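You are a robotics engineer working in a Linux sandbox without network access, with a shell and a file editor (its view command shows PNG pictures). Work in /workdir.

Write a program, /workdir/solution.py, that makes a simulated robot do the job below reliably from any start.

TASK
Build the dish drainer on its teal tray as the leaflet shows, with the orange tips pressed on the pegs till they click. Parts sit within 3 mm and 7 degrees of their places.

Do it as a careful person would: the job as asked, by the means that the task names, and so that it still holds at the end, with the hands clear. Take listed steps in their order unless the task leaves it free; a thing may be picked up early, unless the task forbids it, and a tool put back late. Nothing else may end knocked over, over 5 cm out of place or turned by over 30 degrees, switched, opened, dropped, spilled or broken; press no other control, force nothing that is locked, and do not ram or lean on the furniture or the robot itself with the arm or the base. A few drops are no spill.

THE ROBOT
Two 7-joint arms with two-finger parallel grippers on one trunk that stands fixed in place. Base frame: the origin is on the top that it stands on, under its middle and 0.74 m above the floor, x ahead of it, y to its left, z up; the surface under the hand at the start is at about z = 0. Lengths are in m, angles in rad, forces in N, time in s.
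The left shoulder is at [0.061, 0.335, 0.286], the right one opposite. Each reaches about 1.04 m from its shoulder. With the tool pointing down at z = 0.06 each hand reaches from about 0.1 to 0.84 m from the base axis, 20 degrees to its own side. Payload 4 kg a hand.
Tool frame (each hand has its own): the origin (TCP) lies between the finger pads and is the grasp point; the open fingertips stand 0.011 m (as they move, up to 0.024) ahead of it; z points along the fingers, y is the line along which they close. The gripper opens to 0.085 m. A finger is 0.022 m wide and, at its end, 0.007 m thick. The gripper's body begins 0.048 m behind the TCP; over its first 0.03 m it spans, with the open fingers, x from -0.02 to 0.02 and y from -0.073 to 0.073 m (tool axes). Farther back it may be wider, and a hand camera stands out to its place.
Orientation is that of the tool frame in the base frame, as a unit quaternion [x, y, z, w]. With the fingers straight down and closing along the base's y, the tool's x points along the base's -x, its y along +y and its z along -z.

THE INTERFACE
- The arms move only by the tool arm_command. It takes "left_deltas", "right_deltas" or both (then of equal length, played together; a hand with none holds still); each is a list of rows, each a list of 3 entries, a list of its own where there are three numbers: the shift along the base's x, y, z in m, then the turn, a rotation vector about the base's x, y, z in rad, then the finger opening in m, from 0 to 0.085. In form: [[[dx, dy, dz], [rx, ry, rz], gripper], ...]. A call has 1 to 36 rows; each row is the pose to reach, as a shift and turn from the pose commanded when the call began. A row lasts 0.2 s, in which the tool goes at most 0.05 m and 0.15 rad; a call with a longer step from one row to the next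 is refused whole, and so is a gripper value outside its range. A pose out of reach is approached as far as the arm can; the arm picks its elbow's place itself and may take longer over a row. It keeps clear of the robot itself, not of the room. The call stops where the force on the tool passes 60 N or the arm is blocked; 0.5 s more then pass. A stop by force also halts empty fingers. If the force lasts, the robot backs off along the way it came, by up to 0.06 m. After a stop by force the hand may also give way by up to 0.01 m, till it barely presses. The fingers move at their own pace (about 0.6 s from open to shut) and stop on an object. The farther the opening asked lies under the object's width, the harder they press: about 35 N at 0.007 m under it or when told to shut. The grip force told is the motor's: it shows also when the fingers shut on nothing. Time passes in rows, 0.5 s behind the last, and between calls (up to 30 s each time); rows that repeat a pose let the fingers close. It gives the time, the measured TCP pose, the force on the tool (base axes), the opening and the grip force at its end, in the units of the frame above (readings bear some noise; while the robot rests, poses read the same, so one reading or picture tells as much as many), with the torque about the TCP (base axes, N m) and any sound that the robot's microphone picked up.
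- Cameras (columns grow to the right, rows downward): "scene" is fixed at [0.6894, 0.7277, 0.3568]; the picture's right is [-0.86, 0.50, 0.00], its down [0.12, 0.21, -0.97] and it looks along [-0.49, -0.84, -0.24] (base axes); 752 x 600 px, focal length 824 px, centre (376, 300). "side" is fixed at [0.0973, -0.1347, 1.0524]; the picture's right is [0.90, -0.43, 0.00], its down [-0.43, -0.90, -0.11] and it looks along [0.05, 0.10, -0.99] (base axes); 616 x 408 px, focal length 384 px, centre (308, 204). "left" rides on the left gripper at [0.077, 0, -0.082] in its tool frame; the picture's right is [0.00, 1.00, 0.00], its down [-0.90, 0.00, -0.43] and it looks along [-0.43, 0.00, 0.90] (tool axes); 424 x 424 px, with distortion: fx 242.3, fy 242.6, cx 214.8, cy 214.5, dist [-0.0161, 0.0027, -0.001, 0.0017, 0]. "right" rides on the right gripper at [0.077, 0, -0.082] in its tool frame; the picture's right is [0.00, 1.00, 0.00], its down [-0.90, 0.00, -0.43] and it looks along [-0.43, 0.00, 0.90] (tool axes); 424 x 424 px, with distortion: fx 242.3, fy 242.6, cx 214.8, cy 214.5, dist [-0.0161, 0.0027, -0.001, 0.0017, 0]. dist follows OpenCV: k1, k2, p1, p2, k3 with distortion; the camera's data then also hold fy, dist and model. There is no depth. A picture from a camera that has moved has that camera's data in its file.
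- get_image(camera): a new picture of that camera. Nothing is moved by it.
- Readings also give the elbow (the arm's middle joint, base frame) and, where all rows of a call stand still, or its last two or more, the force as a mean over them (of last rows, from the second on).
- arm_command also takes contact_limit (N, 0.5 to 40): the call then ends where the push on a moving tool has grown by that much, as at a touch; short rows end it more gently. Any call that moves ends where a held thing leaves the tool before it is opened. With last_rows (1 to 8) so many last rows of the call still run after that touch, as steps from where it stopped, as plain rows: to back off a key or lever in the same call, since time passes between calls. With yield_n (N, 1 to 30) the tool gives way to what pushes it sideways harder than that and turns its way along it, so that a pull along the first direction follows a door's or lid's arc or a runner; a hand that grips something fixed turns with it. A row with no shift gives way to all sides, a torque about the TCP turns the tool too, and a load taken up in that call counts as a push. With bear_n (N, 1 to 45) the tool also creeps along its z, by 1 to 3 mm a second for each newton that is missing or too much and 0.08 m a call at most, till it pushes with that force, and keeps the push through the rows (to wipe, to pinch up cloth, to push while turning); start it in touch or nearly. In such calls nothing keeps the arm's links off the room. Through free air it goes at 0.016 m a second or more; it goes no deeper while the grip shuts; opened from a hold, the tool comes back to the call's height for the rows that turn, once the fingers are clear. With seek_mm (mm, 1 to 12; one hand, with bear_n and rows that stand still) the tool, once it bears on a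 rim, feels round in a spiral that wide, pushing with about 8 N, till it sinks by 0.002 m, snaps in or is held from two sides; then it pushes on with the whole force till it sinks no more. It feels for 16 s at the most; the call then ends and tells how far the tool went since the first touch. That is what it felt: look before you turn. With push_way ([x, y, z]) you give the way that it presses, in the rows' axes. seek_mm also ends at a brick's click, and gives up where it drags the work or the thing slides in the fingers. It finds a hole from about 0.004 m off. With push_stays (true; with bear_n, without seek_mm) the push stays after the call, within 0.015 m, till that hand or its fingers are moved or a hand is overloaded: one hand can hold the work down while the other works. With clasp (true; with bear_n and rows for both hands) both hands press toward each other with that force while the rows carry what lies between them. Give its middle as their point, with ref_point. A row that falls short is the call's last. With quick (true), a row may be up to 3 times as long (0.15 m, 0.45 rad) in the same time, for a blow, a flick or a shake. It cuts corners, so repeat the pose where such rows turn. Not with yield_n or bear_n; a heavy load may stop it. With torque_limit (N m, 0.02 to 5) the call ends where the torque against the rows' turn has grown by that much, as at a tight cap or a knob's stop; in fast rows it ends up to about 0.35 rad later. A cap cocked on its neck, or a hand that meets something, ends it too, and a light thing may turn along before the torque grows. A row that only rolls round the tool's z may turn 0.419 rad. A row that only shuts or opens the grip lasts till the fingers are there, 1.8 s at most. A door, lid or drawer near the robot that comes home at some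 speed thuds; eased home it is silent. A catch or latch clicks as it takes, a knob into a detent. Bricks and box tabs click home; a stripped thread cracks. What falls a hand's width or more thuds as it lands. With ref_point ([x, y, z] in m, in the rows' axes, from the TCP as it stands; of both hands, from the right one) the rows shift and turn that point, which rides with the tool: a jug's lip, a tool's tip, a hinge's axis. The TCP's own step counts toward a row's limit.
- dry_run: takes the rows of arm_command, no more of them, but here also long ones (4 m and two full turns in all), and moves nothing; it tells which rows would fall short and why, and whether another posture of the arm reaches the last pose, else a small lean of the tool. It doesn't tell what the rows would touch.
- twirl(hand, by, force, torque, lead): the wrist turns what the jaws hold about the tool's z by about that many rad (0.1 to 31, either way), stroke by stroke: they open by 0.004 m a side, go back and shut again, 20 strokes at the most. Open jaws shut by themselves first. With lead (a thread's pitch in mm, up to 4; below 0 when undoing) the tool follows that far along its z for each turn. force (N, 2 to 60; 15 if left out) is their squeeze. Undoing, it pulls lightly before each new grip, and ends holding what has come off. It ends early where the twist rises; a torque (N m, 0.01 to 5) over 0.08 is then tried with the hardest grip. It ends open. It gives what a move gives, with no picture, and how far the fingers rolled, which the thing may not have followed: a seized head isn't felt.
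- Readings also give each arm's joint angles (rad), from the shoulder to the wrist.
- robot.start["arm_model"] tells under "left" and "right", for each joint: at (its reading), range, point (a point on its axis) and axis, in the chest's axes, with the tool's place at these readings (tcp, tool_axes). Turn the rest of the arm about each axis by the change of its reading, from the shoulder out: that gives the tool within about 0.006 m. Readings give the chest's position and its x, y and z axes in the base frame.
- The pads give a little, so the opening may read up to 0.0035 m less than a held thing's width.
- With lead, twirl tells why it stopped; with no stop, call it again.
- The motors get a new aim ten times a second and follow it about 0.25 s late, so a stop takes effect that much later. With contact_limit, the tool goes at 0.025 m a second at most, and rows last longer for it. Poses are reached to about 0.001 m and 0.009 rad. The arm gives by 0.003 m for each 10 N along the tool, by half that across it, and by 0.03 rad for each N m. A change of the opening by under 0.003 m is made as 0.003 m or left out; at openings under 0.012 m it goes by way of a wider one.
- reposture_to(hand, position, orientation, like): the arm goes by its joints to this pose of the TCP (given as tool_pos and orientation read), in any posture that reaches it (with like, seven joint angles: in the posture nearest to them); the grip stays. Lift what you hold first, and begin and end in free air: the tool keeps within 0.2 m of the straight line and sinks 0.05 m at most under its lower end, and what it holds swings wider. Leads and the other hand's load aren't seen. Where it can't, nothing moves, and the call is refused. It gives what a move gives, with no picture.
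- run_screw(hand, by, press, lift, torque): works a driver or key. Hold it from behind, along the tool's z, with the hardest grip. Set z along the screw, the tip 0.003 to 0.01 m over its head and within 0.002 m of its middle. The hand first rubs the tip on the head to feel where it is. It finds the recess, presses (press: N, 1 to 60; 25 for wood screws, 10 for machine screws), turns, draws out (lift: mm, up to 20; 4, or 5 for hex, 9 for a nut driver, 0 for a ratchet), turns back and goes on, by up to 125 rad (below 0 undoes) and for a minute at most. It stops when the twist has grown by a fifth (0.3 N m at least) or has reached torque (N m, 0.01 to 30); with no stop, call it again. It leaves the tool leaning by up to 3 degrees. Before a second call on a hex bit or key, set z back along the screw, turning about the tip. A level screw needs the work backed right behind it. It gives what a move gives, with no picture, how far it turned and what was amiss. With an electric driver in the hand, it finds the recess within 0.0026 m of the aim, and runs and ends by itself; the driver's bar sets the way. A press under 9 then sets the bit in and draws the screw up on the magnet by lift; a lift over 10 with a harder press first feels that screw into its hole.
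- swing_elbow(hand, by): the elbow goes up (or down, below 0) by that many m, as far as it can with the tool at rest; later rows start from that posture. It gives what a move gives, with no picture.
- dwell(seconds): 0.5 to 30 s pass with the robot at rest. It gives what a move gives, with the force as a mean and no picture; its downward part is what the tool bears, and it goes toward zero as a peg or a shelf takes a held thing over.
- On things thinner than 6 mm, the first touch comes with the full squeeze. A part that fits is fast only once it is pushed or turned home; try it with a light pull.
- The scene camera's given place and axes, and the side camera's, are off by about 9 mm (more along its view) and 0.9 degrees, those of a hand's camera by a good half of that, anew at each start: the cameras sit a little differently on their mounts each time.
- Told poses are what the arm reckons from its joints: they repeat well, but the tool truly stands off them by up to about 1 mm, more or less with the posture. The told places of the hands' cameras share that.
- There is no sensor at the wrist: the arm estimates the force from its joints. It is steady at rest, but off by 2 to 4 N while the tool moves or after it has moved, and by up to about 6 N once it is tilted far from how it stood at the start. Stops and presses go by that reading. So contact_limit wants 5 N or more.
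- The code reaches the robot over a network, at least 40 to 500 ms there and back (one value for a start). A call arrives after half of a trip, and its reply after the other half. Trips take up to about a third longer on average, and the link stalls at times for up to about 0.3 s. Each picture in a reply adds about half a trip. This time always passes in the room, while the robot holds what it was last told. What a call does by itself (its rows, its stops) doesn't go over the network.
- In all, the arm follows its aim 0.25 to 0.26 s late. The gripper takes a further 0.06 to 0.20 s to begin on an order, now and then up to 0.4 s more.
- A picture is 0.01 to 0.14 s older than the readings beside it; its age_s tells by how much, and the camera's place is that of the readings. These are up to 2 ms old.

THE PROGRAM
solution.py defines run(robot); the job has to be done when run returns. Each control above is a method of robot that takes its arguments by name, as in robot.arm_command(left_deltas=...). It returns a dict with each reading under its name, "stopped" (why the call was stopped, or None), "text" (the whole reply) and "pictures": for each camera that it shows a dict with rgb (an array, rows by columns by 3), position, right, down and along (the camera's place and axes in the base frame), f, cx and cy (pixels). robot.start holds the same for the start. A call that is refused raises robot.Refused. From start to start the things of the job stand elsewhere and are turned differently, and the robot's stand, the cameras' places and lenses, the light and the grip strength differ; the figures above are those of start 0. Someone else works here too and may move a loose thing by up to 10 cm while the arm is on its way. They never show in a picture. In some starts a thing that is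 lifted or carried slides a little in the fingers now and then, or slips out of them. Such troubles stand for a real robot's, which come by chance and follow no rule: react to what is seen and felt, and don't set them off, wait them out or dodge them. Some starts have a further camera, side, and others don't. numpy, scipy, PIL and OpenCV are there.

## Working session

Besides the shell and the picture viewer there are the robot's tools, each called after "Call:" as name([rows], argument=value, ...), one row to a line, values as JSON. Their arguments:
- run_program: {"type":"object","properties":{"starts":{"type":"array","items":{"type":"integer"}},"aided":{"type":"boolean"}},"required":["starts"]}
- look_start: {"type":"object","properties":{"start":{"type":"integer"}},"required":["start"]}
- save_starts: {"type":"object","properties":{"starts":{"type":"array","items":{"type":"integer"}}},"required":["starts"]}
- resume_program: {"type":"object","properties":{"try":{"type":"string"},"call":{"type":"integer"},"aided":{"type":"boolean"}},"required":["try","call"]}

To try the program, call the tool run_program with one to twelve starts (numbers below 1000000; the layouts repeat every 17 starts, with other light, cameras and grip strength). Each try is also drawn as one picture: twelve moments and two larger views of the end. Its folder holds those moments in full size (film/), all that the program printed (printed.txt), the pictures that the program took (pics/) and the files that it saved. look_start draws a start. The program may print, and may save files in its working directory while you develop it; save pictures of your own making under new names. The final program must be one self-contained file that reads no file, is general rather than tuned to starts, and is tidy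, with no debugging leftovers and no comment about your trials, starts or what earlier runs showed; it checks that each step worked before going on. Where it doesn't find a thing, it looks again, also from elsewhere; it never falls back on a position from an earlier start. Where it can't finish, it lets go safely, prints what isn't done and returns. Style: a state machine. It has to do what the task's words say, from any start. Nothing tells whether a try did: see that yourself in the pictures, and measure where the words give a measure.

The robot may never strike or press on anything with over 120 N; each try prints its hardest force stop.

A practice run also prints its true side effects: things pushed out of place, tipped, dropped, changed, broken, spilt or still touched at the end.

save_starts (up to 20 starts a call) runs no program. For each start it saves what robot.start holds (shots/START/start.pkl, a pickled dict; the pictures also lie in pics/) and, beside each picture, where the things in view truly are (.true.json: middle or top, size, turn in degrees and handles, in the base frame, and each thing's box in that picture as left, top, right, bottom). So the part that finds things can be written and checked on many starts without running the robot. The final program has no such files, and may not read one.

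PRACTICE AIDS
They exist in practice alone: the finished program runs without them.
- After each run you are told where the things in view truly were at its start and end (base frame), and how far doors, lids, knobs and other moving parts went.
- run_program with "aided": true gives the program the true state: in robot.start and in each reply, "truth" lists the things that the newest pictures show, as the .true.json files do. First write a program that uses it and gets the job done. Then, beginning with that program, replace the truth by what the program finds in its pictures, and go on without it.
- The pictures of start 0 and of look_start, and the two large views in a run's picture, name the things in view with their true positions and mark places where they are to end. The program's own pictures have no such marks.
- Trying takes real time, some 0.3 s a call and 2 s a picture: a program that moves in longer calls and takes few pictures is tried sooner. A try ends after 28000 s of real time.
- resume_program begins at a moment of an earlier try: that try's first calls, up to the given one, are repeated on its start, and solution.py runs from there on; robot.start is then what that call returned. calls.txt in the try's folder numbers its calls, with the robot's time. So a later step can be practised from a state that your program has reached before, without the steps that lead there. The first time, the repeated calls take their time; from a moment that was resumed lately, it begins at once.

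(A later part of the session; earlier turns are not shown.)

Call:
run_program(starts=[0,1,3,10], aided=true)

```text
start 0: the program ran to its end; ended at 361 s after 207 calls; force stops 0; side effects: none; picture: runs/007_start0/film.png
truly, at the start (base frame, m): drainer tray middle [0.325, 0.011, 0.017], turned -82.0 degrees; plate hoop middle [0.233, 0.318, 0.053], turned -78.0 degrees; plate hoop middle [0.241, 0.279, 0.053], turned -78.0 degrees; plate hoop middle [0.249, 0.24, 0.053], turned -78.0 degrees; plate hoop middle [0.258, 0.201, 0.053], turned -78.0 degrees; cup peg middle [0.205, -0.311, 0.061], turned -100.0 degrees; cup peg middle [0.248, -0.319, 0.061], turned -100.0 degrees; cup peg middle [0.291, -0.327, 0.061], turned -100.0 degrees; cutlery cup middle [0.463, -0.346, 0.039], turned -152.0 degrees; cup divider middle [0.337, -0.335, 0.055], turned -100.0 degrees; peg tip middle [0.417, -0.22, 0.009], turned -153.0 degrees; peg tip middle [0.264, -0.17, 0.009], turned 68.0 degrees; peg tip middle [0.132, -0.019, 0.009], turned -49.0 degrees; dish drainer leaflet middle [0.606, 0.016, 0.133], turned -89.0 degrees; peg block middle [0.272, -0.323, 0.014], turned -100.0 degrees; hoop block middle [0.245, 0.26, 0.013], turned -78.0 degrees
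truly, at the end (base frame, m): drainer tray middle [0.324, 0.009, 0.017], turned -82.0 degrees; plate hoop middle [0.233, 0.318, 0.053], turned -78.0 degrees; plate hoop middle [0.328, 0.111, 0.021], turned -82.0 degrees; plate hoop middle [0.318, 0.052, 0.059], turned -82.0 degrees; plate hoop middle [0.322, 0.021, 0.059], turned -82.0 degrees; cup peg middle [0.205, -0.311, 0.061], turned -99.0 degrees; cup peg middle [0.296, -0.092, 0.067], turned -71.0 degrees; cup peg middle [0.288, -0.032, 0.067], turned -74.0 degrees; cutlery cup middle [0.363, -0.082, 0.053], turned -82.0 degrees; cup divider middle [0.362, -0.083, 0.065], turned -82.0 degrees; peg tip middle [0.288, -0.032, 0.116], turned -87.0 degrees; peg tip middle [0.296, -0.092, 0.116], turned 98.0 degrees; peg tip middle [0.298, -0.003, 0.024], turned 25.0 degrees; tile shard middle [0.265, -0.569, 0.007], turned -37.0 degrees; tile shard middle [0.356, -0.569, 0.007], turned -94.0 degrees; tile shard middle [0.27, -0.471, 0.007], turned -94.0 degrees
95.9 -92.  147.9] F [0.6, 1.0, -1.7] w 18.9 gf 31.6 None
    insert t 317.1 pos [296.5 -92.9 138.1] F [1.3, 0.5, -0.4] w 18.9 gf 31.2 stopped in row 5 (left hand): the force on the tool changed by as much as was asked; the commanded pose now lies on the row's line, as far along as the tool got
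    foot z 112.1
   !! 318.8 ['heard: snap']
   ex {'heard': 'snap'}
    bear t 318.8 pos [296.9 -96.1 130.9] F [0.4, 1.0, 20.6] w 18.9 gf 31.4 None
    foot z 104.9
   short left 0.01239072233568325 0.018119213735812136 [0.703, 0.606, -0.569, 1.555, 0.349, 1.086, 0.075]
    END {'name': 'peg tip', 'centre': [0.296, -0.092, 0.116], 'size': [0.019, 0.019, 0.017], 'yaw': 98.0, 'tilt': 0, 'foot_top_z': [0.108, 0.125]} rel [ 96.1 -41.8 108. ] tray [324.   9.   0.]
== peg tip 2 right -0.1 {'name': 'peg tip', 'centre': [0.132, -0.019, 0.009], 'size': [0.019, 0.019, 0.017], 'yaw': -49.0, 'tilt': 0, 'foot_top_z': [0.0, 0.017]}
    down t 339.7 pos [131.8 -18.9  25.8] F [0.4, 0.8, -0.3] w 40.5 gf 0.0 None
    shut t 341.1 pos [131.9 -18.8  26.1] F [0.5, 0.9, 0.4] w 18.9 gf 29.5 None
    up t 342.4 pos [131.5 -19.2  56. ] F [0.8, 0.5, -1.7] w 18.9 gf 29.1 None
    over t 346.0 pos [286.3 -32.7 154.7] F [0.9, -1.0, 0.6] w 18.9 gf 29.4 None
    peg {'name': 'cup peg', 'centre': [0.288, -0.033, 0.067], 'size': [0.012, 0.012, 0.105], 'yaw': -73.0, 'tilt': 0, 'foot_top_z': [0.014, 0.119]}
[ 36.6 -41.5]
    held {'name': 'peg tip', 'centre': [0.286, -0.033, 0.138], 'size': [0.019, 0.019, 0.017], 'yaw': -81.0, 'tilt': 1, 'foot_top_z': [0.129, 0.146]} want [288. -33. 119.] tray [324.   9.   0.]
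   short right 0.00473603209448583 0.011481949261777164 [-1.686, -0.469, -2.321, 1.965, -0.442, 0.888, 1.304]
    aligned t 348.1 pos [288.2 -32.2 150.1] F [0.7, -0.4, 10.2] w 18.9 gf 29.5 None
    insert t 349.3 pos [289.5 -30.5 148.1] F [1.3, -0.6, -0.4] w 18.9 gf 28.7 stopped in row 3 (right hand): the force on the tool changed by as much as was asked; the commanded pose now lies on the row's line, as far along as the tool got
    foot z 122.1
    bear t 351.0 pos [292.2 -27.8 145.9] F [-0.1, -0.3, 24.2] w 18.9 gf 29.0 None
    foot z 119.9
   !! 353.4 ['heard: thud']
   ex {'heard': 'thud'}
   short right 0.011528226229563673 0.008245066064501603 [-1.621, -0.403, -2.244, 1.892, -0.377, 1.012, 1.246]
    END {'name': 'peg tip', 'centre': [0.288, -0.032, 0.116], 'size': [0.019, 0.019, 0.017], 'yaw': -87.0, 'tilt': 0, 'foot_top_z': [0.108, 0.125]} rel [ 35.6 -41.4 108. ] tray [324.   9.   0.]

start 1: the program ran to its end; ended at 321 s after 195 calls; force stops 0; side effects: none; picture: runs/007_start1/film.png
truly, at the start (base frame, m): drainer tray middle [0.286, 0.007, 0.017], turned -88.0 degrees; plate hoop middle [0.23, 0.351, 0.053], turned -75.0 degrees; plate hoop middle [0.24, 0.312, 0.053], turned -75.0 degrees; plate hoop middle [0.25, 0.274, 0.053], turned -75.0 degrees; plate hoop middle [0.261, 0.235, 0.053], turned -75.0 degrees; cup peg middle [0.196, -0.379, 0.061], turned -58.0 degrees; cup peg middle [0.233, -0.356, 0.061], turned -58.0 degrees; cup peg middle [0.271, -0.332, 0.061], turned -58.0 degrees; cutlery cup middle [0.129, -0.196, 0.039], turned -94.0 degrees; cup divider middle [0.31, -0.308, 0.055], turned -58.0 degrees; peg tip middle [0.159, 0.047, 0.009], turned 168.0 degrees; peg tip middle [0.499, 0.188, 0.009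], turned -25.0 degrees; peg tip middle [0.122, 0.167, 0.009], turned 98.0 degrees; dish drainer leaflet middle [0.554, -0.063, 0.133], turned -89.0 degrees; tile shard middle [0.405, -0.474, 0.007], turned -38.0 degrees; peg block middle [0.254, -0.343, 0.014], turned -58.0 degrees
truly, at the end (base frame, m): drainer tray middle [0.285, 0.013, 0.017], turned -89.0 degrees; plate hoop middle [0.23, 0.351, 0.053], turned -75.0 degrees; plate hoop middle [0.24, 0.312, 0.053], turned -75.0 degrees; plate hoop middle [0.296, 0.081, 0.028], turned -172.0 degrees; plate hoop middle [0.284, 0.025, 0.059], turned -89.0 degrees; cup peg middle [0.196, -0.379, 0.061], turned -58.0 degrees; cup peg middle [0.234, -0.356, 0.061], turned -58.0 degrees; cup peg middle [0.243, -0.023, 0.067], turned 12.0 degrees; cutlery cup middle [0.312, -0.083, 0.053], turned -89.0 degrees; cup divider middle [0.312, -0.083, 0.065], turned -89.0 degrees; peg tip middle [0.243, -0.023, 0.116], turned 177.0 degrees; peg tip middle [0.264, -0.067, 0.023], turned -95.0 degrees; peg tip middle [0.241, -0.022, 0.133], turned 86.0 degrees; tile shard middle [0.306, -0.569, 0.007], turned -94.0 degrees; tile shard middle [0.215, -0.569, 0.007], turned -37.0 degrees; pump block middle [0.355, 0.705, 0.036], turned -90.0 degrees
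[0.019, 0.019, 0.017], 'yaw': 175.0, 'tilt': 0, 'foot_top_z': [0.108, 0.125]} want [245. -30. 119.] tray [286.   7.   0.]
   short left 0.005186520991955959 0.012317369020139319 [-1.712, -0.466, -2.602, 1.873, -0.3, 0.88, 0.791]
    aligned t 274.6 pos [245.5 -31.1 149.9] F [-0.7, -6.3, 6.7] w 18.8 gf 23.0 None
    insert t 276.8 pos [245.1 -29.1 112.2] F [-0.3, -2.7, 3.6] w 18.8 gf 23.2 None
    foot z 86.2
    bear t 278.6 pos [245.5 -30.8  88.8] F [-0.1, -5.5, 5.6] w 18.8 gf 23.0 None
    foot z 62.8
   short left 0.004673328578219164 0.008717366693056306 [-1.682, -0.48, -2.557, 1.878, -0.325, 0.887, 0.817]
    END {'name': 'peg tip', 'centre': [0.243, -0.023, 0.117], 'size': [0.019, 0.019, 0.017], 'yaw': -179.0, 'tilt': 1, 'foot_top_z': [0.108, 0.125]} rel [ 35.3 -42.6 108. ] tray [285.  13.   0.]
== peg tip 2 right -0.13 {'name': 'peg tip', 'centre': [0.122, 0.167, 0.009], 'size': [0.019, 0.019, 0.017], 'yaw': 98.0, 'tilt': 0, 'foot_top_z': [0.0, 0.017]}
    down t 299.9 pos [122.1 167.2  26.2] F [-1.1, -2.3, 0.6] w 39.6 gf 0.0 None
    shut t 301.4 pos [122.1 167.3  26.2] F [-1.1, -2.4, 0.6] w 18.4 gf 23.8 None
    up t 302.7 pos [121.7 167.1  55.9] F [0.5, 0.7, -0.5] w 18.4 gf 23.9 None
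    over t 306.5 pos [243.4 -24.  154.9] F [1.3, -2.6, 1.6] w 18.4 gf 23.7 None
    peg {'name': 'cup peg', 'centre': [0.243, -0.023, 0.067], 'size': [0.012, 0.012, 0.105], 'yaw': 13.0, 'tilt': 0, 'foot_top_z': [0.014, 0.119]}
[ 35.3 -42.6]
    held {'name': 'peg tip', 'centre': [0.244, -0.024, 0.137], 'size': [0.019, 0.019, 0.017], 'yaw': 91.0, 'tilt': 0, 'foot_top_z': [0.129, 0.146]} want [243. -23. 119.] tray [285.  13.   0.]
   short right 0.005372150407425284 0.012208158107991189 [-1.546, -0.44, -2.302, 2.014, -0.431, 0.867, -1.548]
    aligned t 308.6 pos [244.2 -21.7 150.3] F [1.4, -4.4, 11.7] w 18.4 gf 23.6 None
    insert t 310.0 pos [243.7 -22.1 144.1] F [-0.2, -1.4, 2.9] w 18.4 gf 22.8 stopped in row 4 (right hand): the force on the tool changed by as much as was asked; the commanded pose now lies on the row's line, as far along as the tool got
    foot z 118.1
    bear t 311.8 pos [246.  -20.5 143.1] F [0.8, -1.4, 24.4] w 18.4 gf 23.3 None
    foot z 117.1
   short right 0.012324771803161307 0.016219610825532436 [-1.464, -0.375, -2.22, 1.946, -0.353, 0.991, -1.621]
    END {'name': 'peg tip', 'centre': [0.241, -0.022, 0.133], 'size': [0.019, 0.019, 0.017], 'yaw': 86.0, 'tilt': 6, 'foot_top_z': [0.123, 0.143]} rel [ 34.2 -44.6 123. ] tray [285.  13.   0.]

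start 3: the program ran to its end; ended at 337 s after 194 calls; force stops 0; side effects: none; picture: runs/007_start3/film.png
truly, at the start (base frame, m): drainer tray middle [0.323, -0.004, 0.017], turned -88.0 degrees; plate hoop middle [0.33, 0.331, 0.053], turned -60.0 degrees; plate hoop middle [0.35, 0.296, 0.053], turned -60.0 degrees; plate hoop middle [0.37, 0.262, 0.053], turned -60.0 degrees; plate hoop middle [0.39, 0.227, 0.053], turned -60.0 degrees; cup peg middle [0.18, -0.328, 0.061], turned -92.0 degrees; cup peg middle [0.224, -0.33, 0.061], turned -92.0 degrees; cup peg middle [0.268, -0.331, 0.061], turned -92.0 degrees; cutlery cup middle [0.166, -0.002, 0.039], turned -147.0 degrees; cup divider middle [0.314, -0.333, 0.055], turned -92.0 degrees; peg tip middle [0.435, -0.207, 0.009], turned -11.0 degrees; peg tip middle [0.429, 0.073, 0.009], turned -36.0 degrees; peg tip middle [0.157, -0.092, 0.009], turned 49.0 degrees; tile shard middle [0.455, -0.473, 0.007], turned -38.0 degrees; tile shard middle [0.447, -0.566, 0.007], turned -100.0 degrees; dish drainer leaflet middle [0.575, -0.016, 0.133], turned -90.0 degrees
truly, at the end (base frame, m): drainer tray middle [0.323, -0.004, 0.017], turned -88.0 degrees; plate hoop middle [0.32, 0.106, 0.059], turned -88.0 degrees; plate hoop middle [0.321, 0.074, 0.059], turned -88.0 degrees; plate hoop middle [0.322, 0.042, 0.059], turned -88.0 degrees; plate hoop middle [0.323, 0.008, 0.059], turned -88.0 degrees; cup peg middle [0.18, -0.328, 0.061], turned -92.0 degrees; cup peg middle [0.224, -0.33, 0.061], turned -92.0 degrees; cup peg middle [0.282, -0.041, 0.067], turned 3.0 degrees; cutlery cup middle [0.352, -0.1, 0.053], turned 92.0 degrees; cup divider middle [0.352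, -0.1, 0.065], turned -88.0 degrees; peg tip middle [0.283, -0.041, 0.116], turned 2.0 degrees; peg tip middle [0.303, -0.047, 0.023], turned -154.0 degrees; peg tip middle [0.302, -0.093, 0.023], turned -76.0 degrees; soap pump middle [0.375, 0.705, 0.079], turned -90.0 degrees; soap pump middle [0.435, 0.705, 0.079], turned -90.0 degrees; tile shard middle [0.265, -0.569, 0.007], turned -37.0 degrees
t [283. -41. 119.] tray [323.  -4.   0.]
   short left 0.0045232731511594265 0.010639060629986867 [0.398, 0.705, -1.009, 1.772, 0.682, 1.056, 0.401]
    aligned t 297.1 pos [282.9 -41.7 149.9] F [-1.7, -3.1, 7.9] w 18.7 gf 26.1 None
    insert t 298.6 pos [284.  -42.4 150.4] F [-1.9, 2.1, 4.8] w 18.5 gf 26.2 stopped in row 3 (left hand): the force on the tool changed by as much as was asked; the commanded pose now lies on the row's line, as far along as the tool got
    foot z 124.4
    bear t 300.8 pos [284.6 -45.1 146.4] F [-2.9, 1.6, 24.2] w 18.5 gf 25.6 None
    foot z 120.4
   !! 303.7 ['heard: thud']
   ex {'heard': 'thud'}
   short left 0.011208032833642134 0.011995436603377181 [0.372, 0.641, -1.051, 1.7, 0.604, 1.159, 0.468]
    END {'name': 'peg tip', 'centre': [0.283, -0.041, 0.116], 'size': [0.019, 0.019, 0.017], 'yaw': 7.0, 'tilt': 0, 'foot_top_z': [0.108, 0.125]} rel [ 35.6 -41.3 108. ] tray [323.  -4.   0.]
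== peg tip 2 left -0.24 {'name': 'peg tip', 'centre': [0.157, -0.092, 0.009], 'size': [0.019, 0.019, 0.017], 'yaw': 49.0, 'tilt': 0, 'foot_top_z': [0.0, 0.017]}
    down t 311.1 pos [157.7 -92.   25.4] F [-1.3, 2.6, 1.1] w 40.3 gf 0.0 None
    shut t 312.6 pos [157.5 -92.1  25.4] F [-1.0, 2.8, 0.9] w 18.5 gf 24.9 None
    up t 314.5 pos [157.  -92.   55.5] F [-1.2, 0.6, -2.6] w 18.5 gf 24.6 None
    over t 318.5 pos [282.9 -41.4 154.6] F [-1.4, 0.5, 0.2] w 18.5 gf 24.7 None
    peg {'name': 'cup peg', 'centre': [0.283, -0.041, 0.067], 'size': [0.012, 0.012, 0.105], 'yaw': 6.0, 'tilt': 0, 'foot_top_z': [0.014, 0.119]}
[ 35.6 -41.3]
    held {'name': 'peg tip', 'centre': [0.283, -0.041, 0.138], 'size': [0.019, 0.019, 0.017], 'yaw': 92.0, 'tilt': 0, 'foot_top_z': [0.129, 0.146]} want [283. -41. 119.] tray [323.  -4.   0.]
    aligned t 321.4 pos [284.  -41.7 149.6] F [-3.8, 1.0, 8.4] w 18.5 gf 24.5 None
    insert t 322.9 pos [284.4 -44.  146.9] F [-1.6, 1.5, 1.6] w 18.5 gf 23.6 stopped in row 4 (left hand): the force on the tool changed by as much as was asked; the commanded pose now lies on the row's line, as far along as the tool got
    foot z 120.9
    bear t 325.1 pos [285.8 -47.4 143.8] F [-0.2, 0.7, 23.8] w 18.5 gf 23.8 None
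    foot z 117.8
   short left 0.012159358535712332 0.01455341439626403 [0.525, 0.531, -0.75, 1.705, 0.405, 1.061, -0.393]
    END {'name': 'peg tip', 'centre': [0.283, -0.041, 0.116], 'size': [0.019, 0.019, 0.017], 'yaw': 2.0, 'tilt': 0, 'foot_top_z': [0.108, 0.125]} rel [ 35.6 -41.3 108. ] tray [323.  -4.   0.]

start 10: the program ran to its end; ended at 408 s after 212 calls; force stops 0; side effects: none; picture: runs/007_start10/film.png
truly, at the start (base frame, m): drainer tray middle [0.217, 0.053, 0.017], turned -109.0 degrees; plate hoop middle [0.243, 0.374, 0.053], turned -86.0 degrees; plate hoop middle [0.246, 0.334, 0.053], turned -86.0 degrees; plate hoop middle [0.249, 0.294, 0.053], turned -86.0 degrees; plate hoop middle [0.252, 0.254, 0.053], turned -86.0 degrees; cup peg middle [0.18, -0.299, 0.061], turned -95.0 degrees; cup peg middle [0.224, -0.302, 0.061], turned -95.0 degrees; cup peg middle [0.268, -0.306, 0.061], turned -95.0 degrees; cutlery cup middle [0.208, -0.185, 0.039], turned 118.0 degrees; cup divider middle [0.314, -0.31, 0.055], turned -95.0 degrees; peg tip middle [0.44, 0.216, 0.009], turned 124.0 degrees; peg tip middle [0.349, 0.317, 0.009], turned 114.0 degrees; peg tip middle [0.375, -0.122, 0.009], turned -126.0 degrees; dish drainer leaflet middle [0.51, -0.029, 0.133], turned -88.0 degrees; tile shard middle [0.405, -0.424, 0.007], turned -38.0 degrees; hoop block middle [0.248, 0.314, 0.013], turned -86.0 degrees
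truly, at the end (base frame, m): drainer tray middle [0.217, 0.055, 0.017], turned -109.0 degrees; plate hoop middle [0.244, 0.374, 0.053], turned -86.0 degrees; plate hoop middle [0.243, 0.129, 0.059], turned -109.0 degrees; plate hoop middle [0.232, 0.099, 0.059], turned -109.0 degrees; plate hoop middle [0.221, 0.066, 0.059], turned -109.0 degrees; cup peg middle [0.245, 0.007, 0.067], turned -110.0 degrees; cup peg middle [0.224, -0.302, 0.061], turned -95.0 degrees; cup peg middle [0.166, 0.034, 0.067], turned -21.0 degrees; cutlery cup middle [0.21, -0.044, 0.053], turned 71.0 degrees; cup divider middle [0.211, -0.044, 0.065], turned -109.0 degrees; peg tip middle [0.245, 0.007, 0.116], turned 67.0 degrees; peg tip middle [0.166, 0.034, 0.116], turned 65.0 degrees; peg tip middle [0.179, 0.05, 0.023], turned -112.0 degrees; soap pump middle [0.325, 0.755, 0.079], turned -90.0 degrees; soap pump middle [0.385, 0.755, 0.079], turned -90.0 degrees; tile shard middle [0.306, -0.519, 0.007], turned -94.0 degrees
ot_top_z': [0.128, 0.145]} want [166.  34. 119.] tray [217.  55.   0.]
    aligned t 354.2 pos [166.2  34.  147.5] F [-1.4, -1.0, -0.1] w 18.3 gf 28.0 None
    insert t 355.9 pos [166.   33.3 138.6] F [-0.8, -0.1, -0.2] w 18.3 gf 27.4 stopped in row 5 (left hand): the force on the tool changed by as much as was asked; the commanded pose now lies on the row's line, as far along as the tool got
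    foot z 112.6
   !! 358.1 ['heard: snap']
   ex {'heard': 'snap'}
    bear t 358.1 pos [167.1  30.8 131.7] F [-1.3, -0.1, 21.9] w 18.3 gf 27.8 None
    foot z 105.7
   short left 0.009434511116109837 0.015307078316532788 [-1.29, -0.262, -2.307, 2.086, -0.244, 0.89, 0.497]
    END {'name': 'peg tip', 'centre': [0.166, 0.035, 0.116], 'size': [0.019, 0.019, 0.017], 'yaw': 67.0, 'tilt': 0, 'foot_top_z': [0.108, 0.125]} rel [ 35.5 -41.7 108. ] tray [217.  55.   0.]
== peg tip 2 right 0.03 {'name': 'peg tip', 'centre': [0.375, -0.122, 0.009], 'size': [0.019, 0.019, 0.017], 'yaw': -126.0, 'tilt': 0, 'foot_top_z': [0.0, 0.017]}
    down t 381.3 pos [ 374.9 -122.4   25.2] F [0.0, -1.8, -1.0] w 40.3 gf 0.0 None
    shut t 382.7 pos [ 374.8 -122.4   25.3] F [0.1, -1.8, -0.9] w 18.9 gf 28.6 None
    up t 384.6 pos [ 374.5 -121.8   56.3] F [1.8, -0.3, -1.2] w 18.9 gf 28.6 None
    over t 388.8 pos [165.7  33.8 154.4] F [1.3, 0.1, -0.3] w 18.9 gf 28.4 None
    peg {'name': 'cup peg', 'centre': [0.166, 0.035, 0.067], 'size': [0.012, 0.012, 0.105], 'yaw': -20.0, 'tilt': 0, 'foot_top_z': [0.014, 0.119]}
[ 35.5 -41.7]
    held {'name': 'peg tip', 'centre': [0.166, 0.034, 0.138], 'size': [0.019, 0.019, 0.017], 'yaw': -109.0, 'tilt': 1, 'foot_top_z': [0.129, 0.147]} want [166.  35. 119.] tray [217.  55.   0.]
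    aligned t 391.6 pos [166.7  35.6 149.5] F [0.2, -0.4, 8.1] w 18.9 gf 28.1 None
    insert t 393.0 pos [167.   36.4 148.7] F [0.9, -0.5, 0.5] w 18.9 gf 28.6 stopped in row 3 (right hand): the force on the tool changed by as much as was asked; the commanded pose now lies on the row's line, as far along as the tool got
    foot z 122.7
    bear t 395.2 pos [167.   37.7 145.5] F [-0.1, 0.2, 20.5] w 18.9 gf 27.9 None
    foot z 119.5
   !! 398.0 ['heard: thud']
   ex {'heard': 'thud'}
   short right 0.010568822072492262 0.010345016833460612 [-1.447, -0.351, -2.531, 1.878, -0.234, 0.988, 1.3]
    END {'name': 'peg tip', 'centre': [0.166, 0.034, 0.116], 'size': [0.019, 0.019, 0.017], 'yaw': 65.0, 'tilt': 0, 'foot_top_z': [0.108, 0.125]} rel [ 36.5 -41.4 108. ] tray [217.  55.   0.]
```

```bash
cd /workdir; cat > short.sh <<'EOF'
sed -E -e 's/: the force on the tool changed.*//' -e "s/'name': '[a-z ]*', //; s/'size': \[[^]]*\], //; s/'foot_top_z'/z/; s/'centre': //" "$@" | grep -v '^   ex' | cut -c1-330
EOF
bash short.sh runs/007_start0/printed.txt | grep -v -E '^    (down|up|over)'
```

```text
== plate hoop 0 left -0.2 {[0.233, 0.318, 0.053], 'yaw': -78.0, 'tilt': 0, z: [0.008, 0.099]}
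   short left 0.036703950741030576 0.004547569497510427 [-0.421, 0.0, -0.478, 2.534, 0.002, 0.611, -0.269]
   short left 0.03550183093869949 0.004547569497510427 [-0.419, 0.003, -0.478, 2.536, 0.005, 0.606, -0.274]
    shut t 24.8 pos [232.8 317.7 138. ] F [0.3, 1.3, 0.2] w 2.4 gf 0.0 None
   short left 0.005509083408335734 0.004547569497510433 [-0.419, 0.003, -0.478, 2.536, 0.005, 0.606, -0.274]
    held {[0.258, 0.201, 0.053], 'yaw': -78.0, 'tilt': 0, z: [0.008, 0.099]} want [309.9 118.4  30. ] tray [325.  11.   0.]
    aligned t 31.5 pos [309.6 118.2 126.8] F [0.9, 1.0, -1.3] w 2.4 gf 0.1 None
    insert t 33.6 pos [310.1 118.2  92.3] F [1.0, 0.0, -1.4] w 2.4 gf 0.2 None
    foot z -2.2
    END {[0.258, 0.201, 0.053], 'yaw': -78.0, 'tilt': 0, z: [0.008, 0.099]} rel [-197.5  -39.9    8. ] tray [325.  11.   0.]
== plate hoop 1 right -0.13 {[0.241, 0.279, 0.053], 'yaw': -78.0, 'tilt': 0, z: [0.008, 0.099]}
    shut t 54.2 pos [241.  279.  102.5] F [0.0, 0.7, -1.3] w 12.9 gf 30.3 None
    held {[0.315, 0.085, 0.086], 'yaw': -82.0, 'tilt': 3, z: [0.041, 0.132]} want [314.4  86.8  30. ] tray [325.  11.   0.]
    aligned t 61.3 pos [314.7  86.7 128.1] F [0.8, 0.5, -0.9] w 12.9 gf 30.3 None
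    insert t 62.6 pos [314.3  88.3 123.1] F [1.4, 2.7, 0.0] w 12.9 gf 30.3 stopped in row 4 (right hand)
    foot z 28.6
   !! 69.8 ['the right tool went since the first touch: [0.0018, -0.0019, -0.0175]', 'stopped in row 2 (right hand): it sank and bears again, or is held from two sides; the commanded pose is now the measured one']
    seek t 69.8 pos [315.7  86.1 105.5] F [0.8, 0.1, 0.0] w 12.3 gf 30.8 stopped in row 2 (right hand): it sank and bears again, or is held from two sides; the commanded pose is now the measured one
    foot z 11.0
    insert2 t 71.0 pos [315.7  87.1 104.8] F [1.1, 2.4, -1.4] w 12.3 gf 30.9 stopped in row 3 (right hand)
    foot z 10.3
    END {[0.329, 0.113, 0.021], 'yaw': -82.0, 'tilt': 87, z: [0.013, 0.03]} rel [-100.5   18.2   13. ] tray [325.  11.   0.]
== plate hoop 2 left -0.09 {[0.249, 0.24, 0.053], 'yaw': -78.0, 'tilt': 0, z: [0.008, 0.099]}
    shut t 95.2 pos [248.7 239.9 102.5] F [0.5, 0.5, -1.4] w 12.9 gf 29.3 None
    held {[0.319, 0.055, 0.086], 'yaw': -82.0, 'tilt': 0, z: [0.04, 0.131]} want [318.8  55.1  30. ] tray [325.  11.   0.]
    aligned t 102.3 pos [319.5  54.9 127.3] F [0.2, 0.7, -2.3] w 12.9 gf 28.9 None
    insert t 104.2 pos [318.2  54.7 108.6] F [-1.5, -0.5, 0.2] w 12.9 gf 28.9 stopped in row 7 (left hand)
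    foot z 14.1
    END {[0.319, 0.055, 0.059], 'yaw': -82.0, 'tilt': 0, z: [0.014, 0.105]} rel [-44.4   0.2  14. ] tray [325.  11.   0.]
== plate hoop 3 left -0.01 {[0.258, 0.201, 0.053], 'yaw': -78.0, 'tilt': 0, z: [0.008, 0.099]}
    shut t 117.2 pos [258.7 201.8 102.7] F [1.1, 1.3, -0.8] w 12.9 gf 30.1 None
    held {[0.324, 0.024, 0.085], 'yaw': -82.0, 'tilt': 0, z: [0.039, 0.13]} want [323.3  23.4  30. ] tray [325.  11.   0.]
    aligned t 124.1 pos [323.5  23.  127.7] F [1.1, 0.0, -1.5] w 12.9 gf 30.1 None
    insert t 126.0 pos [324.   22.3 108.9] F [0.2, -0.2, -0.9] w 12.9 gf 29.7 stopped in row 7 (left hand)
    foot z 14.4
    END {[0.323, 0.023, 0.059], 'yaw': -82.0, 'tilt': 0, z: [0.014, 0.105]} rel [-12.2  -0.3  14. ] tray [325.  11.   0.]
== cutlery cup 0 right 0.21 {[0.463, -0.346, 0.039], 'yaw': -152.0, 'tilt': 0, z: [0.0, 0.078]}
    shut t 141.5 pos [ 462.9 -346.4   68.4] F [0.4, 0.3, 1.2] w 54.0 gf 31.8 None
    held {[0.364, -0.081, 0.075], 'yaw': -82.0, 'tilt': 0, z: [0.036, 0.114]} want [363.8 -81.5  26. ] tray [325.  11.   0.]
    aligned t 149.5 pos [363.8 -81.9  97.7] F [-0.3, 0.3, -1.0] w 54.0 gf 31.8 None
    insert t 150.6 pos [364.  -82.   93.8] F [-0.3, -0.2, 1.2] w 54.0 gf 32.5 stopped in row 3 (right hand)
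    foot z 25.8
   !! 155.2 ['the right tool went since the first touch: [-0.0025, -0.0005, -0.0114]', 'stopped in row 2 (right hand): it sank and bears again, or is held from two sides; the commanded pose is now the measured one']
    seek t 155.2 pos [362.  -82.   82.1] F [-0.9, -0.1, 2.9] w 54.0 gf 31.9 stopped in row 2 (right hand): it sank and bears again, or is held from two sides; the commanded pose is now the measured one
    foot z 14.1
    insert2 t 156.3 pos [362.2 -81.7  82.1] F [-0.8, -0.1, 2.5] w 54.0 gf 32.0 stopped in row 3 (right hand)
    foot z 14.1
    END {[0.363, -0.081, 0.053], 'yaw': -82.0, 'tilt': 0, z: [0.014, 0.092]} rel [96.1 27.5 14. ] tray [324.  11.   0.]
== cup divider 0 right 0.1 {[0.337, -0.335, 0.055], 'yaw': -100.0, 'tilt': 0, z: [0.008, 0.102]}
    shut t 166.1 pos [ 336.4 -334.8  108.2] F [-0.3, 0.3, -0.1] w 12.0 gf 29.9 None
    held {[0.361, -0.082, 0.149], 'yaw': -83.0, 'tilt': 0, z: [0.102, 0.196]} want [361.1 -82.2  92. ] tray [324.  11.   0.]
    aligned t 173.0 pos [361.2 -82.  195.4] F [0.6, 0.0, 1.2] w 12.0 gf 30.5 None
    insert t 177.1 pos [361.3 -82.2 118.2] F [0.8, -0.2, 1.7] w 12.0 gf 30.4 stopped in row 18 (right hand)
    foot z 18.2
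    END {[0.361, -0.082, 0.065], 'yaw': -83.0, 'tilt': 0, z: [0.018, 0.112]} rel [96.8 25.4 18. ] tray [324.  11.   0.]
== cup peg 0 right -0.3 {[0.205, -0.311, 0.061], 'yaw': -100.0, 'tilt': 0, z: [0.008, 0.113]}
   short right 0.006703730304837758 0.006331883405661521 [-1.232, -0.368, -0.942, 2.532, -0.394, 0.867, 0.412]
   short right 0.06481057012555899 0.007217862931896559 [-1.414, -0.466, -0.991, 2.534, -0.492, 0.932, 0.607]
FAIL Refused('row 1 steps farther than a row can; nothing moved')
== cup peg 1 right -0.17 {[0.248, -0.319, 0.061], 'yaw': -100.0, 'tilt': 0, z: [0.008, 0.113]}
   short right 0.025202579233086442 0.003025328551671478 [-0.625, 0.136, -0.731, 2.531, 0.18, 0.517, -0.433]
   short right 0.021802293457340676 0.002842484540647576 [-0.864, 0.22, -1.033, 2.531, 0.377, 0.529, -0.661]
    shut t 199.1 pos [ 247.9 -319.3  117.8] F [0.7, 0.3, 0.1] w 12.0 gf 30.5 None
    held {[0.295, -0.089, 0.075], 'yaw': -84.0, 'tilt': 1, z: [0.023, 0.128]} want [294.  -89.4  34. ] tray [324.  11.   0.]
    aligned t 206.9 pos [294.  -89.6 124.6] F [0.7, 0.9, 1.2] w 12.0 gf 30.5 None
    insert t 208.0 pos [294.9 -89.1 123.2] F [0.5, 0.4, 0.4] w 12.0 gf 30.1 stopped in row 3 (right hand)
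    foot z 35.2
   !! 225.2 ['the right tool went since the first touch: [-0.0003, 0.0009, -0.0037]']
    seek t 225.2 pos [294.8 -88.1 119.1] F [0.5, -2.1, 7.8] w 11.7 gf 31.0 None
    foot z 31.1
    insert2 t 226.8 pos [296.1 -88.2 105.5] F [1.0, -2.4, -1.8] w 11.7 gf 30.3 stopped in row 6 (right hand)
    foot z 17.5
    END {[0.294, -0.09, 0.067], 'yaw': -71.0, 'tilt': 0, z: [0.014, 0.119]} rel [ 96.6 -42.1  14. ] tray [324.  11.   0.]
== cup peg 2 right -0.06 {[0.291, -0.327, 0.061], 'yaw': -100.0, 'tilt': 0, z: [0.008, 0.113]}
    shut t 236.3 pos [ 289.8 -326.2   96.2] F [-0.1, -0.8, 1.2] w 12.0 gf 32.1 None
    held {[0.287, -0.027, 0.097], 'yaw': -83.0, 'tilt': 0, z: [0.044, 0.149]} want [286.7 -29.9  34. ] tray [324.  11.   0.]
    aligned t 244.5 pos [286.3 -29.5 124.5] F [-0.9, 0.2, 0.6] w 12.0 gf 32.2 None
    insert t 245.8 pos [287.3 -29.7 120.2] F [0.7, -0.3, -0.6] w 12.0 gf 31.8 stopped in row 4 (right hand)
    foot z 32.2
   !! 264.2 ['the right tool went since the first touch: [-0.0018, -0.0042, -0.0022]']
    seek t 264.2 pos [285.4 -33.8 100.1] F [2.0, -0.8, 8.7] w 11.7 gf 32.0 None
    foot z 12.1
    insert2 t 265.3 pos [285.8 -33.6  99.9] F [3.0, -0.4, -0.8] w 11.7 gf 32.5 stopped in row 3 (right hand)
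    foot z 11.9
    END {[0.288, -0.033, 0.067], 'yaw': -72.0, 'tilt': 0, z: [0.014, 0.119]} rel [ 36.6 -41.5  14. ] tray [324.   9.   0.]
== peg tip 0 right 0.01 {[0.417, -0.22, 0.009], 'yaw': -153.0, 'tilt': 0, z: [0.0, 0.017]}
    shut t 277.5 pos [ 415.7 -221.2   25.9] F [1.3, 0.1, -1.0] w 18.3 gf 29.4 None
    peg {[0.288, -0.033, 0.067], 'yaw': -72.0, 'tilt': 0, z: [0.014, 0.119]}
[ 36.6 -41.5]
    held {[0.367, -0.02, 0.137], 'yaw': -83.0, 'tilt': 0, z: [0.129, 0.146]} want [288. -33. 119.] tray [324.   9.   0.]
    aligned t 285.8 pos [288.1 -32.6 148.5] F [0.5, -0.9, -1.0] w 18.3 gf 28.9 None
    insert t 287.3 pos [288.8 -32.6 138.1] F [0.4, 0.0, -0.8] w 18.3 gf 29.3 stopped in row 5 (right hand)
    foot z 112.1
   !! 288.9 ['heard: snap']
    bear t 288.9 pos [289.9 -31.3 130.2] F [-0.3, -1.0, 20.2] w 18.3 gf 29.2 None
    foot z 104.2
   short right 0.009527329111561128 0.008245943828323457 [-1.363, -0.817, -1.585, 1.908, -0.85, 1.333, -0.874]
    END {[0.288, -0.033, 0.116], 'yaw': -87.0, 'tilt': 0, z: [0.108, 0.125]} rel [ 36.6 -41.5 108. ] tray [324.   9.   0.]
== peg tip 1 left -0.12 {[0.264, -0.17, 0.009], 'yaw': 68.0, 'tilt': 0, z: [0.0, 0.017]}
    shut t 308.7 pos [ 264.5 -170.8   26. ] F [0.7, 1.1, -1.9] w 18.9 gf 31.5 None
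    peg {[0.296, -0.092, 0.067], 'yaw': -71.0, 'tilt': 0, z: [0.014, 0.119]}
[ 96.1 -41.8]
    held {[0.297, -0.091, 0.137], 'yaw': 98.0, 'tilt': 0, z: [0.129, 0.146]} want [296. -92. 119.] tray [324.   9.   0.]
    aligned t 315.4 pos [295.9 -92.  147.9] F [0.6, 1.0, -1.7] w 18.9 gf 31.6 None
    insert t 317.1 pos [296.5 -92.9 138.1] F [1.3, 0.5, -0.4] w 18.9 gf 31.2 stopped in row 5 (left hand)
    foot z 112.1
   !! 318.8 ['heard: snap']
    bear t 318.8 pos [296.9 -96.1 130.9] F [0.4, 1.0, 20.6] w 18.9 gf 31.4 None
    foot z 104.9
   short left 0.01239072233568325 0.018119213735812136 [0.703, 0.606, -0.569, 1.555, 0.349, 1.086, 0.075]
    END {[0.296, -0.092, 0.116], 'yaw': 98.0, 'tilt': 0, z: [0.108, 0.125]} rel [ 96.1 -41.8 108. ] tray [324.   9.   0.]
== peg tip 2 right -0.1 {[0.132, -0.019, 0.009], 'yaw': -49.0, 'tilt': 0, z: [0.0, 0.017]}
    shut t 341.1 pos [131.9 -18.8  26.1] F [0.5, 0.9, 0.4] w 18.9 gf 29.5 None
    peg {[0.288, -0.033, 0.067], 'yaw': -73.0, 'tilt': 0, z: [0.014, 0.119]}
[ 36.6 -41.5]
    held {[0.286, -0.033, 0.138], 'yaw': -81.0, 'tilt': 1, z: [0.129, 0.146]} want [288. -33. 119.] tray [324.   9.   0.]
   short right 0.00473603209448583 0.011481949261777164 [-1.686, -0.469, -2.321, 1.965, -0.442, 0.888, 1.304]
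    aligned t 348.1 pos [288.2 -32.2 150.1] F [0.7, -0.4, 10.2] w 18.9 gf 29.5 None
    insert t 349.3 pos [289.5 -30.5 148.1] F [1.3, -0.6, -0.4] w 18.9 gf 28.7 stopped in row 3 (right hand)
    foot z 122.1
    bear t 351.0 pos [292.2 -27.8 145.9] F [-0.1, -0.3, 24.2] w 18.9 gf 29.0 None
    foot z 119.9
   !! 353.4 ['heard: thud']
   short right 0.011528226229563673 0.008245066064501603 [-1.621, -0.403, -2.244, 1.892, -0.377, 1.012, 1.246]
    END {[0.288, -0.032, 0.116], 'yaw': -87.0, 'tilt': 0, z: [0.108, 0.125]} rel [ 35.6 -41.4 108. ] tray [324.   9.   0.]
```

```bash
cd /workdir; bash short.sh runs/007_start1/printed.txt | grep -v -E '^    (over)' | head -110
```

```text
== plate hoop 0 left -0.21 {[0.23, 0.351, 0.053], 'yaw': -75.0, 'tilt': 0, z: [0.008, 0.099]}
   short left 0.03770384595767385 0.0011877291297008362 [-0.342, -0.019, -0.204, 2.545, -0.009, 0.614, -0.117]
    down t 24.9 pos [230.5 351.2 140.2] F [0.6, 0.6, 1.4] w 30.4 gf 0.1 None
   short left 0.03770384595767385 0.000927721850961786 [-0.342, -0.019, -0.204, 2.545, -0.009, 0.614, -0.117]
    shut t 26.2 pos [230.5 351.2 140.2] F [0.6, 0.8, 1.3] w 2.8 gf 0.1 None
   short left 0.0077188081981611496 0.0009277218509617861 [-0.342, -0.019, -0.204, 2.545, -0.009, 0.614, -0.117]
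    up t 27.1 pos [230.5 351.2 140.2] F [0.6, 0.7, 1.4] w 2.8 gf 0.1 None
    held {[0.261, 0.235, 0.053], 'yaw': -75.0, 'tilt': 0, z: [0.008, 0.099]} want [282.2 115.4  30. ] tray [286.   7.   0.]
    aligned t 33.2 pos [281.9 115.2 127.8] F [0.9, 1.4, 1.6] w 2.8 gf 0.1 None
    insert t 35.4 pos [282.2 115.3  92.2] F [0.9, 0.9, 0.8] w 2.8 gf 0.1 None
    foot z -2.3
    END {[0.261, 0.235, 0.053], 'yaw': -75.0, 'tilt': 0, z: [0.008, 0.099]} rel [-228.7  -17.     8. ] tray [286.   7.   0.]
== plate hoop 1 left -0.18 {[0.24, 0.312, 0.053], 'yaw': -75.0, 'tilt': 0, z: [0.008, 0.099]}
   short left 0.028200886510888274 0.005408055976073334 [-0.661, 0.073, -0.787, 2.529, 0.106, 0.562, -0.48]
    down t 43.8 pos [239.9 311.8 130.7] F [0.3, -0.2, 0.9] w 30.0 gf 0.0 None
   short left 0.025903281645382286 0.005408055976073334 [-0.843, 0.119, -1.0, 2.531, 0.195, 0.557, -0.586]
    shut t 45.0 pos [239.9 311.6 128.4] F [0.0, -0.6, 0.3] w 4.0 gf 0.0 None
    up t 45.9 pos [240.1 312.  132.5] F [0.5, -0.8, -0.7] w 4.0 gf 0.1 None
    held {[0.261, 0.235, 0.053], 'yaw': -75.0, 'tilt': 0, z: [0.008, 0.099]} want [283.3  83.5  30. ] tray [286.   7.   0.]
    aligned t 52.4 pos [283.4  83.6 127.5] F [0.5, 0.0, 0.7] w 4.0 gf 0.1 None
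    insert t 54.6 pos [283.5  83.3  92.1] F [-0.5, 0.6, 1.4] w 4.0 gf 0.0 None
    foot z -2.4
    END {[0.261, 0.235, 0.053], 'yaw': -75.0, 'tilt': 0, z: [0.008, 0.099]} rel [-228.7  -17.     8. ] tray [286.   7.   0.]
== plate hoop 2 left -0.13 {[0.25, 0.274, 0.053], 'yaw': -75.0, 'tilt': 0, z: [0.008, 0.099]}
    down t 64.2 pos [250.9 274.1 102.7] F [-0.4, -0.4, 0.1] w 30.0 gf 0.1 None
    shut t 65.6 pos [250.8 274.1 102.7] F [-0.3, -0.5, 0.0] w 12.8 gf 21.4 None
    up t 67.0 pos [250.2 274.2 132.4] F [0.2, -0.3, -0.8] w 12.8 gf 21.2 None
    held {[0.285, 0.049, 0.086], 'yaw': -88.0, 'tilt': 4, z: [0.04, 0.132]} want [284.4  51.5  30. ] tray [286.   7.   0.]
    aligned t 72.9 pos [284.8  51.5 128.2] F [0.0, 1.6, 0.6] w 12.8 gf 21.7 None
    insert t 74.2 pos [284.6  51.3 123.3] F [-1.0, 1.4, 1.3] w 12.8 gf 21.9 stopped in row 4 (left hand)
    foot z 28.8
   !! 91.7 ['the left tool went since the first touch: [0.0043, 0.0007, -0.0186]', 'stopped in row 2 (left hand): it sank and bears again, or is held from two sides; the commanded pose is now the measured one']
    seek t 91.7 pos [288.7  52.  104.6] F [0.3, 0.3, 1.5] w 12.4 gf 21.5 stopped in row 2 (left hand): it sank and bears again, or is held from two sides; the commanded pose is now the measured one
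    foot z 10.1
    insert2 t 92.8 pos [288.8  52.  104.5] F [0.4, 0.4, 1.6] w 12.4 gf 21.4 stopped in row 2 (left hand)
    foot z 10.0
    END {[0.295, 0.076, 0.028], 'yaw': -170.0, 'tilt': 90, z: [0.012, 0.045]} rel [-68.6  11.4  12. ] tray [286.   7.   0.]
== plate hoop 3 left -0.06 {[0.261, 0.235, 0.053], 'yaw': -75.0, 'tilt': 0, z: [0.008, 0.099]}
    down t 100.3 pos [261.2 234.7 102.4] F [0.2, 0.0, 1.2] w 30.4 gf 0.0 None
    shut t 101.7 pos [261.2 234.7 102.3] F [0.2, 0.0, 1.5] w 12.8 gf 24.2 None
    up t 103.0 pos [261.1 235.5 133. ] F [-0.4, -0.4, -1.1] w 12.8 gf 24.2 None
    held {[0.286, 0.02, 0.085], 'yaw': -88.0, 'tilt': 0, z: [0.04, 0.131]} want [285.6  19.5  30. ] tray [286.   7.   0.]
    aligned t 108.9 pos [285.8  19.5 128.4] F [0.4, 0.7, 1.0] w 12.8 gf 24.6 None
    insert t 110.9 pos [285.3  19.3 108.3] F [-0.5, 0.6, 1.8] w 12.8 gf 25.1 stopped in row 7 (left hand)
    foot z 13.8
    END {[0.285, 0.019, 0.059], 'yaw': -88.0, 'tilt': 0, z: [0.014, 0.105]} rel [-12.   -0.6  14. ] tray [286.   7.   0.]
== cutlery cup 0 left -0.12 {[0.129, -0.196, 0.039], 'yaw': -94.0, 'tilt': 0, z: [0.0, 0.078]}
    down t 123.3 pos [ 129.5 -195.4   68. ] F [-0.2, -0.2, -0.1] w 80.0 gf 0.2 None
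    shut t 124.7 pos [ 129.4 -195.3   68.1] F [-0.2, 0.4, 0.2] w 54.0 gf 26.5 None
    up t 126.1 pos [ 129.1 -195.2   98.1] F [-0.1, 0.5, -0.8] w 54.0 gf 26.8 None
    held {[0.314, -0.089, 0.075], 'yaw': -88.0, 'tilt': 0, z: [0.036, 0.114]} want [314.9 -89.1  26. ] tray [286.   7.   0.]
    aligned t 132.0 pos [314.3 -88.8  97.1] F [0.4, 1.0, 0.1] w 54.0 gf 26.8 None
    insert t 133.8 pos [315.3 -88.1  82. ] F [0.2, 1.6, 2.7] w 54.0 gf 26.6 stopped in row 6 (left hand)
    foot z 14.0
    END {[0.315, -0.088, 0.053], 'yaw': -88.0, 'tilt': 0, z: [0.014, 0.092]} rel [96.  25.7 14. ] tray [286.   7.   0.]
== cup divider 0 right 0.01 {[0.31, -0.308, 0.055], 'yaw': -58.0, 'tilt': 0, z: [0.008, 0.102]}
    down t 155.8 pos [ 310.1 -308.3  107.9] F [-0.3, -1.7, 1.6] w 35.6 gf 0.0 None
    shut t 157.2 pos [ 310.  -308.4  107.9] F [-0.2, -1.8, 1.7] w 12.0 gf 28.8 None
    up t 158.6 pos [ 309.9 -308.6  137.9] F [1.0, -2.6, -0.4] w 12.0 gf 28.7 None
    held {[0.314, -0.088, 0.147], 'yaw': -88.0, 'tilt': 0, z: [0.1, 0.194]} want [314.9 -89.1  92. ] tray [286.   7.   0.]
    aligned t 164.3 pos [315.  -89.5 194.8] F [1.8, -2.7, 0.1] w 12.0 gf 28.5 None
    insert t 168.4 pos [315.  -88.5 120.4] F [0.7, -1.9, 1.7] w 12.0 gf 28.2 stopped in row 17 (right hand)
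    foot z 20.4
    END {[0.315, -0.088, 0.065], 'yaw': -88.0, 'tilt': 0, z: [0.018, 0.112]} rel [96.  25.7 18. ] tray [286.   7.   0.]
== cup peg 0 right -0.3 {[0.196, -0.379, 0.061], 'yaw': -58.0, 'tilt': 0, z: [0.008, 0.113]}
   short right 0.01450034482348611 0.0065282998748828446 [-0.494, -0.188, -0.108, 2.529, -0.031, 0.805, -2.175]
   short right 0.07280123625323955 0.004758178267809413 [-0.611, -0.185, -0.202, 2.531, -0.054, 0.796, -2.135]
    down t 181.6 pos [ 196.3 -379.3  168.8] F [2.3, -1.0, -0.4] w 34.8 gf 0.0 None
FAIL Refused('row 1 steps farther than a row can; nothing moved')
== cup peg 1 right -0.2 {[0.233, -0.356, 0.061], 'yaw': -58.0, 'tilt': 0, z: [0.008, 0.113]}
   short right 0.03910370826405086 0.0034112585872181785 [-1.134, 0.049, -0.986, 2.529, 0.077, 0.585, -2.496]
    down t 194.1 pos [ 233.5 -356.2  135.1] F [0.7, -2.4, 1.9] w 34.8 gf 0.0 None
   short right 0.040735856441223864 0.006679345958630936 [-1.23, 0.058, -1.093, 2.522, 0.096, 0.588, -2.531]
    shut t 195.1 pos [ 236.3 -355.6  136.6] F [1.2, -2.0, 9.8] w 0.0 gf 19.1 None
   short right 0.01116825859299471 0.008290241358732568 [-1.442, 0.302, -1.508, 2.51, 0.49, 0.681, -3.042]
    up t 196.5 pos [ 236.8 -355.8  136.5] F [1.0, -1.0, 25.4] w 0.0 gf 18.8 None
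   !! 197.5 ['stopped in row 2 (right hand): the held thing left the tool; the commanded pose is now the measured one']
   short right 0.2714641868579154 1.046373307730589 [-1.861, 0.328, -1.948, 2.419, 0.394, 0.894, -2.948]
    held {[0.271, -0.332, 0.061], 'yaw': -58.0, 'tilt': 0, z: [0.008, 0.113]} want [247.4 -90.4  34. ] tray [286.   7.   0.]
    aligned t 201.4 pos [247.  -90.2 124.6] F [1.1, -4.0, 1.0] w 2.0 gf 0.1 None
    insert t 203.6 pos [247.1 -90.   89.9] F [1.6, -0.3, 0.3] w 2.0 gf 0.0 None
    foot z 1.9
    END {[0.271, -0.332, 0.061], 'yaw': -58.0, 'tilt': 0, z: [0.008, 0.113]} rel [338.3 -26.8   8. ] tray [286.   7.   0.]
== cup peg 2 right -0.1 {[0.271, -0.332, 0.061], 'yaw': -58.0, 'tilt': 0, z: [0.008, 0.113]}
    down t 212.3 pos [ 270.5 -331.5   96.4] F [1.3, -2.1, 0.3] w 34.8 gf 0.1 None
    shut t 213.8 pos [ 270.5 -331.5   96.4] F [1.1, -2.3, 0.4] w 12.0 gf 25.0 None
    up t 215.1 pos [ 270.7 -331.8  126. ] F [1.1, -1.9, 0.9] w 12.0 gf 25.3 None
    held {[0.246, -0.03, 0.096], 'yaw': 11.0, 'tilt': 0, z: [0.044, 0.149]} want [245.3 -30.4  34. ] tray [286.   7.   0.]
    aligned t 221.9 pos [245.1 -30.3 124.9] F [-0.5, -1.1, 0.1] w 11.6 gf 25.1 None
    insert t 224.0 pos [245.1 -29.9 102.2] F [2.7, 0.1, 1.4] w 11.6 gf 25.0 stopped in row 7 (right hand)
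    foot z 14.2
    END {[0.245, -0.031, 0.067], 'yaw': 12.0, 'tilt': 0, z: [0.014, 0.119]} rel [ 36.5 -42.3  14. ] tray [286.   7.   0.]
== peg tip 0 left -0.15 {[0.159, 0.047, 0.009], 'yaw': 168.0, 'tilt': 0, z: [0.0, 0.017]}
    down t 242.2 pos [159.2  47.7  26. ] F [-0.7, 0.2, 1.6] w 40.0 gf 0.1 None
    shut t 243.6 pos [159.2  47.7  26. ] F [-0.5, 0.1, 1.6] w 18.8 gf 28.5 None
    up t 244.9 pos [159.2  47.1  56.5] F [-1.3, 1.0, 0.5] w 18.8 gf 28.1 None
    peg {[0.245, -0.031, 0.067], 'yaw': 12.0, 'tilt': 0, z: [0.014, 0.119]}
[ 36.5 -42.3]
    held {[0.329, -0.028, 0.138], 'yaw': 179.0, 'tilt': 0, z: [0.129, 0.147]} want [245. -31. 119.] tray [286.   7.   0.]
    aligned t 251.0 pos [245.2 -30.9 148.1] F [1.0, -0.4, 0.5] w 18.8 gf 27.5 None
    insert t 252.6 pos [245.3 -31.  138.3] F [0.2, 0.2, 0.9] w 18.8 gf 27.4 stopped in row 5 (left hand)
    foot z 112.3
   !! 254.3 ['heard: snap']
    bear t 254.3 pos [246.8 -33.  129.8] F [0.2, 0.6, 18.7] w 18.8 gf 27.4 None
    foot z 103.8
   short left 0.008801136290275256 0.008482124490182104 [-1.286, -0.695, -1.84, 1.815, -0.724, 1.21, -1.414]
    END {[0.245, -0.03, 0.116], 'yaw': 175.0, 'tilt': 1, z: [0.108, 0.125]} rel [ 35.5 -42.3 108. ] tray [286.   7.   0.]
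== peg tip 1 left 0.21 {[0.499, 0.188, 0.009], 'yaw': -25.0, 'tilt': 0, z: [0.0, 0.017]}
    down t 264.8 pos [498.2 187.9  26. ] F [-1.5, 0.9, 1.2] w 39.6 gf 0.1 None
    shut t 266.2 pos [498.2 187.8  26.2] F [-1.5, 0.6, 1.7] w 18.8 gf 23.1 None
```

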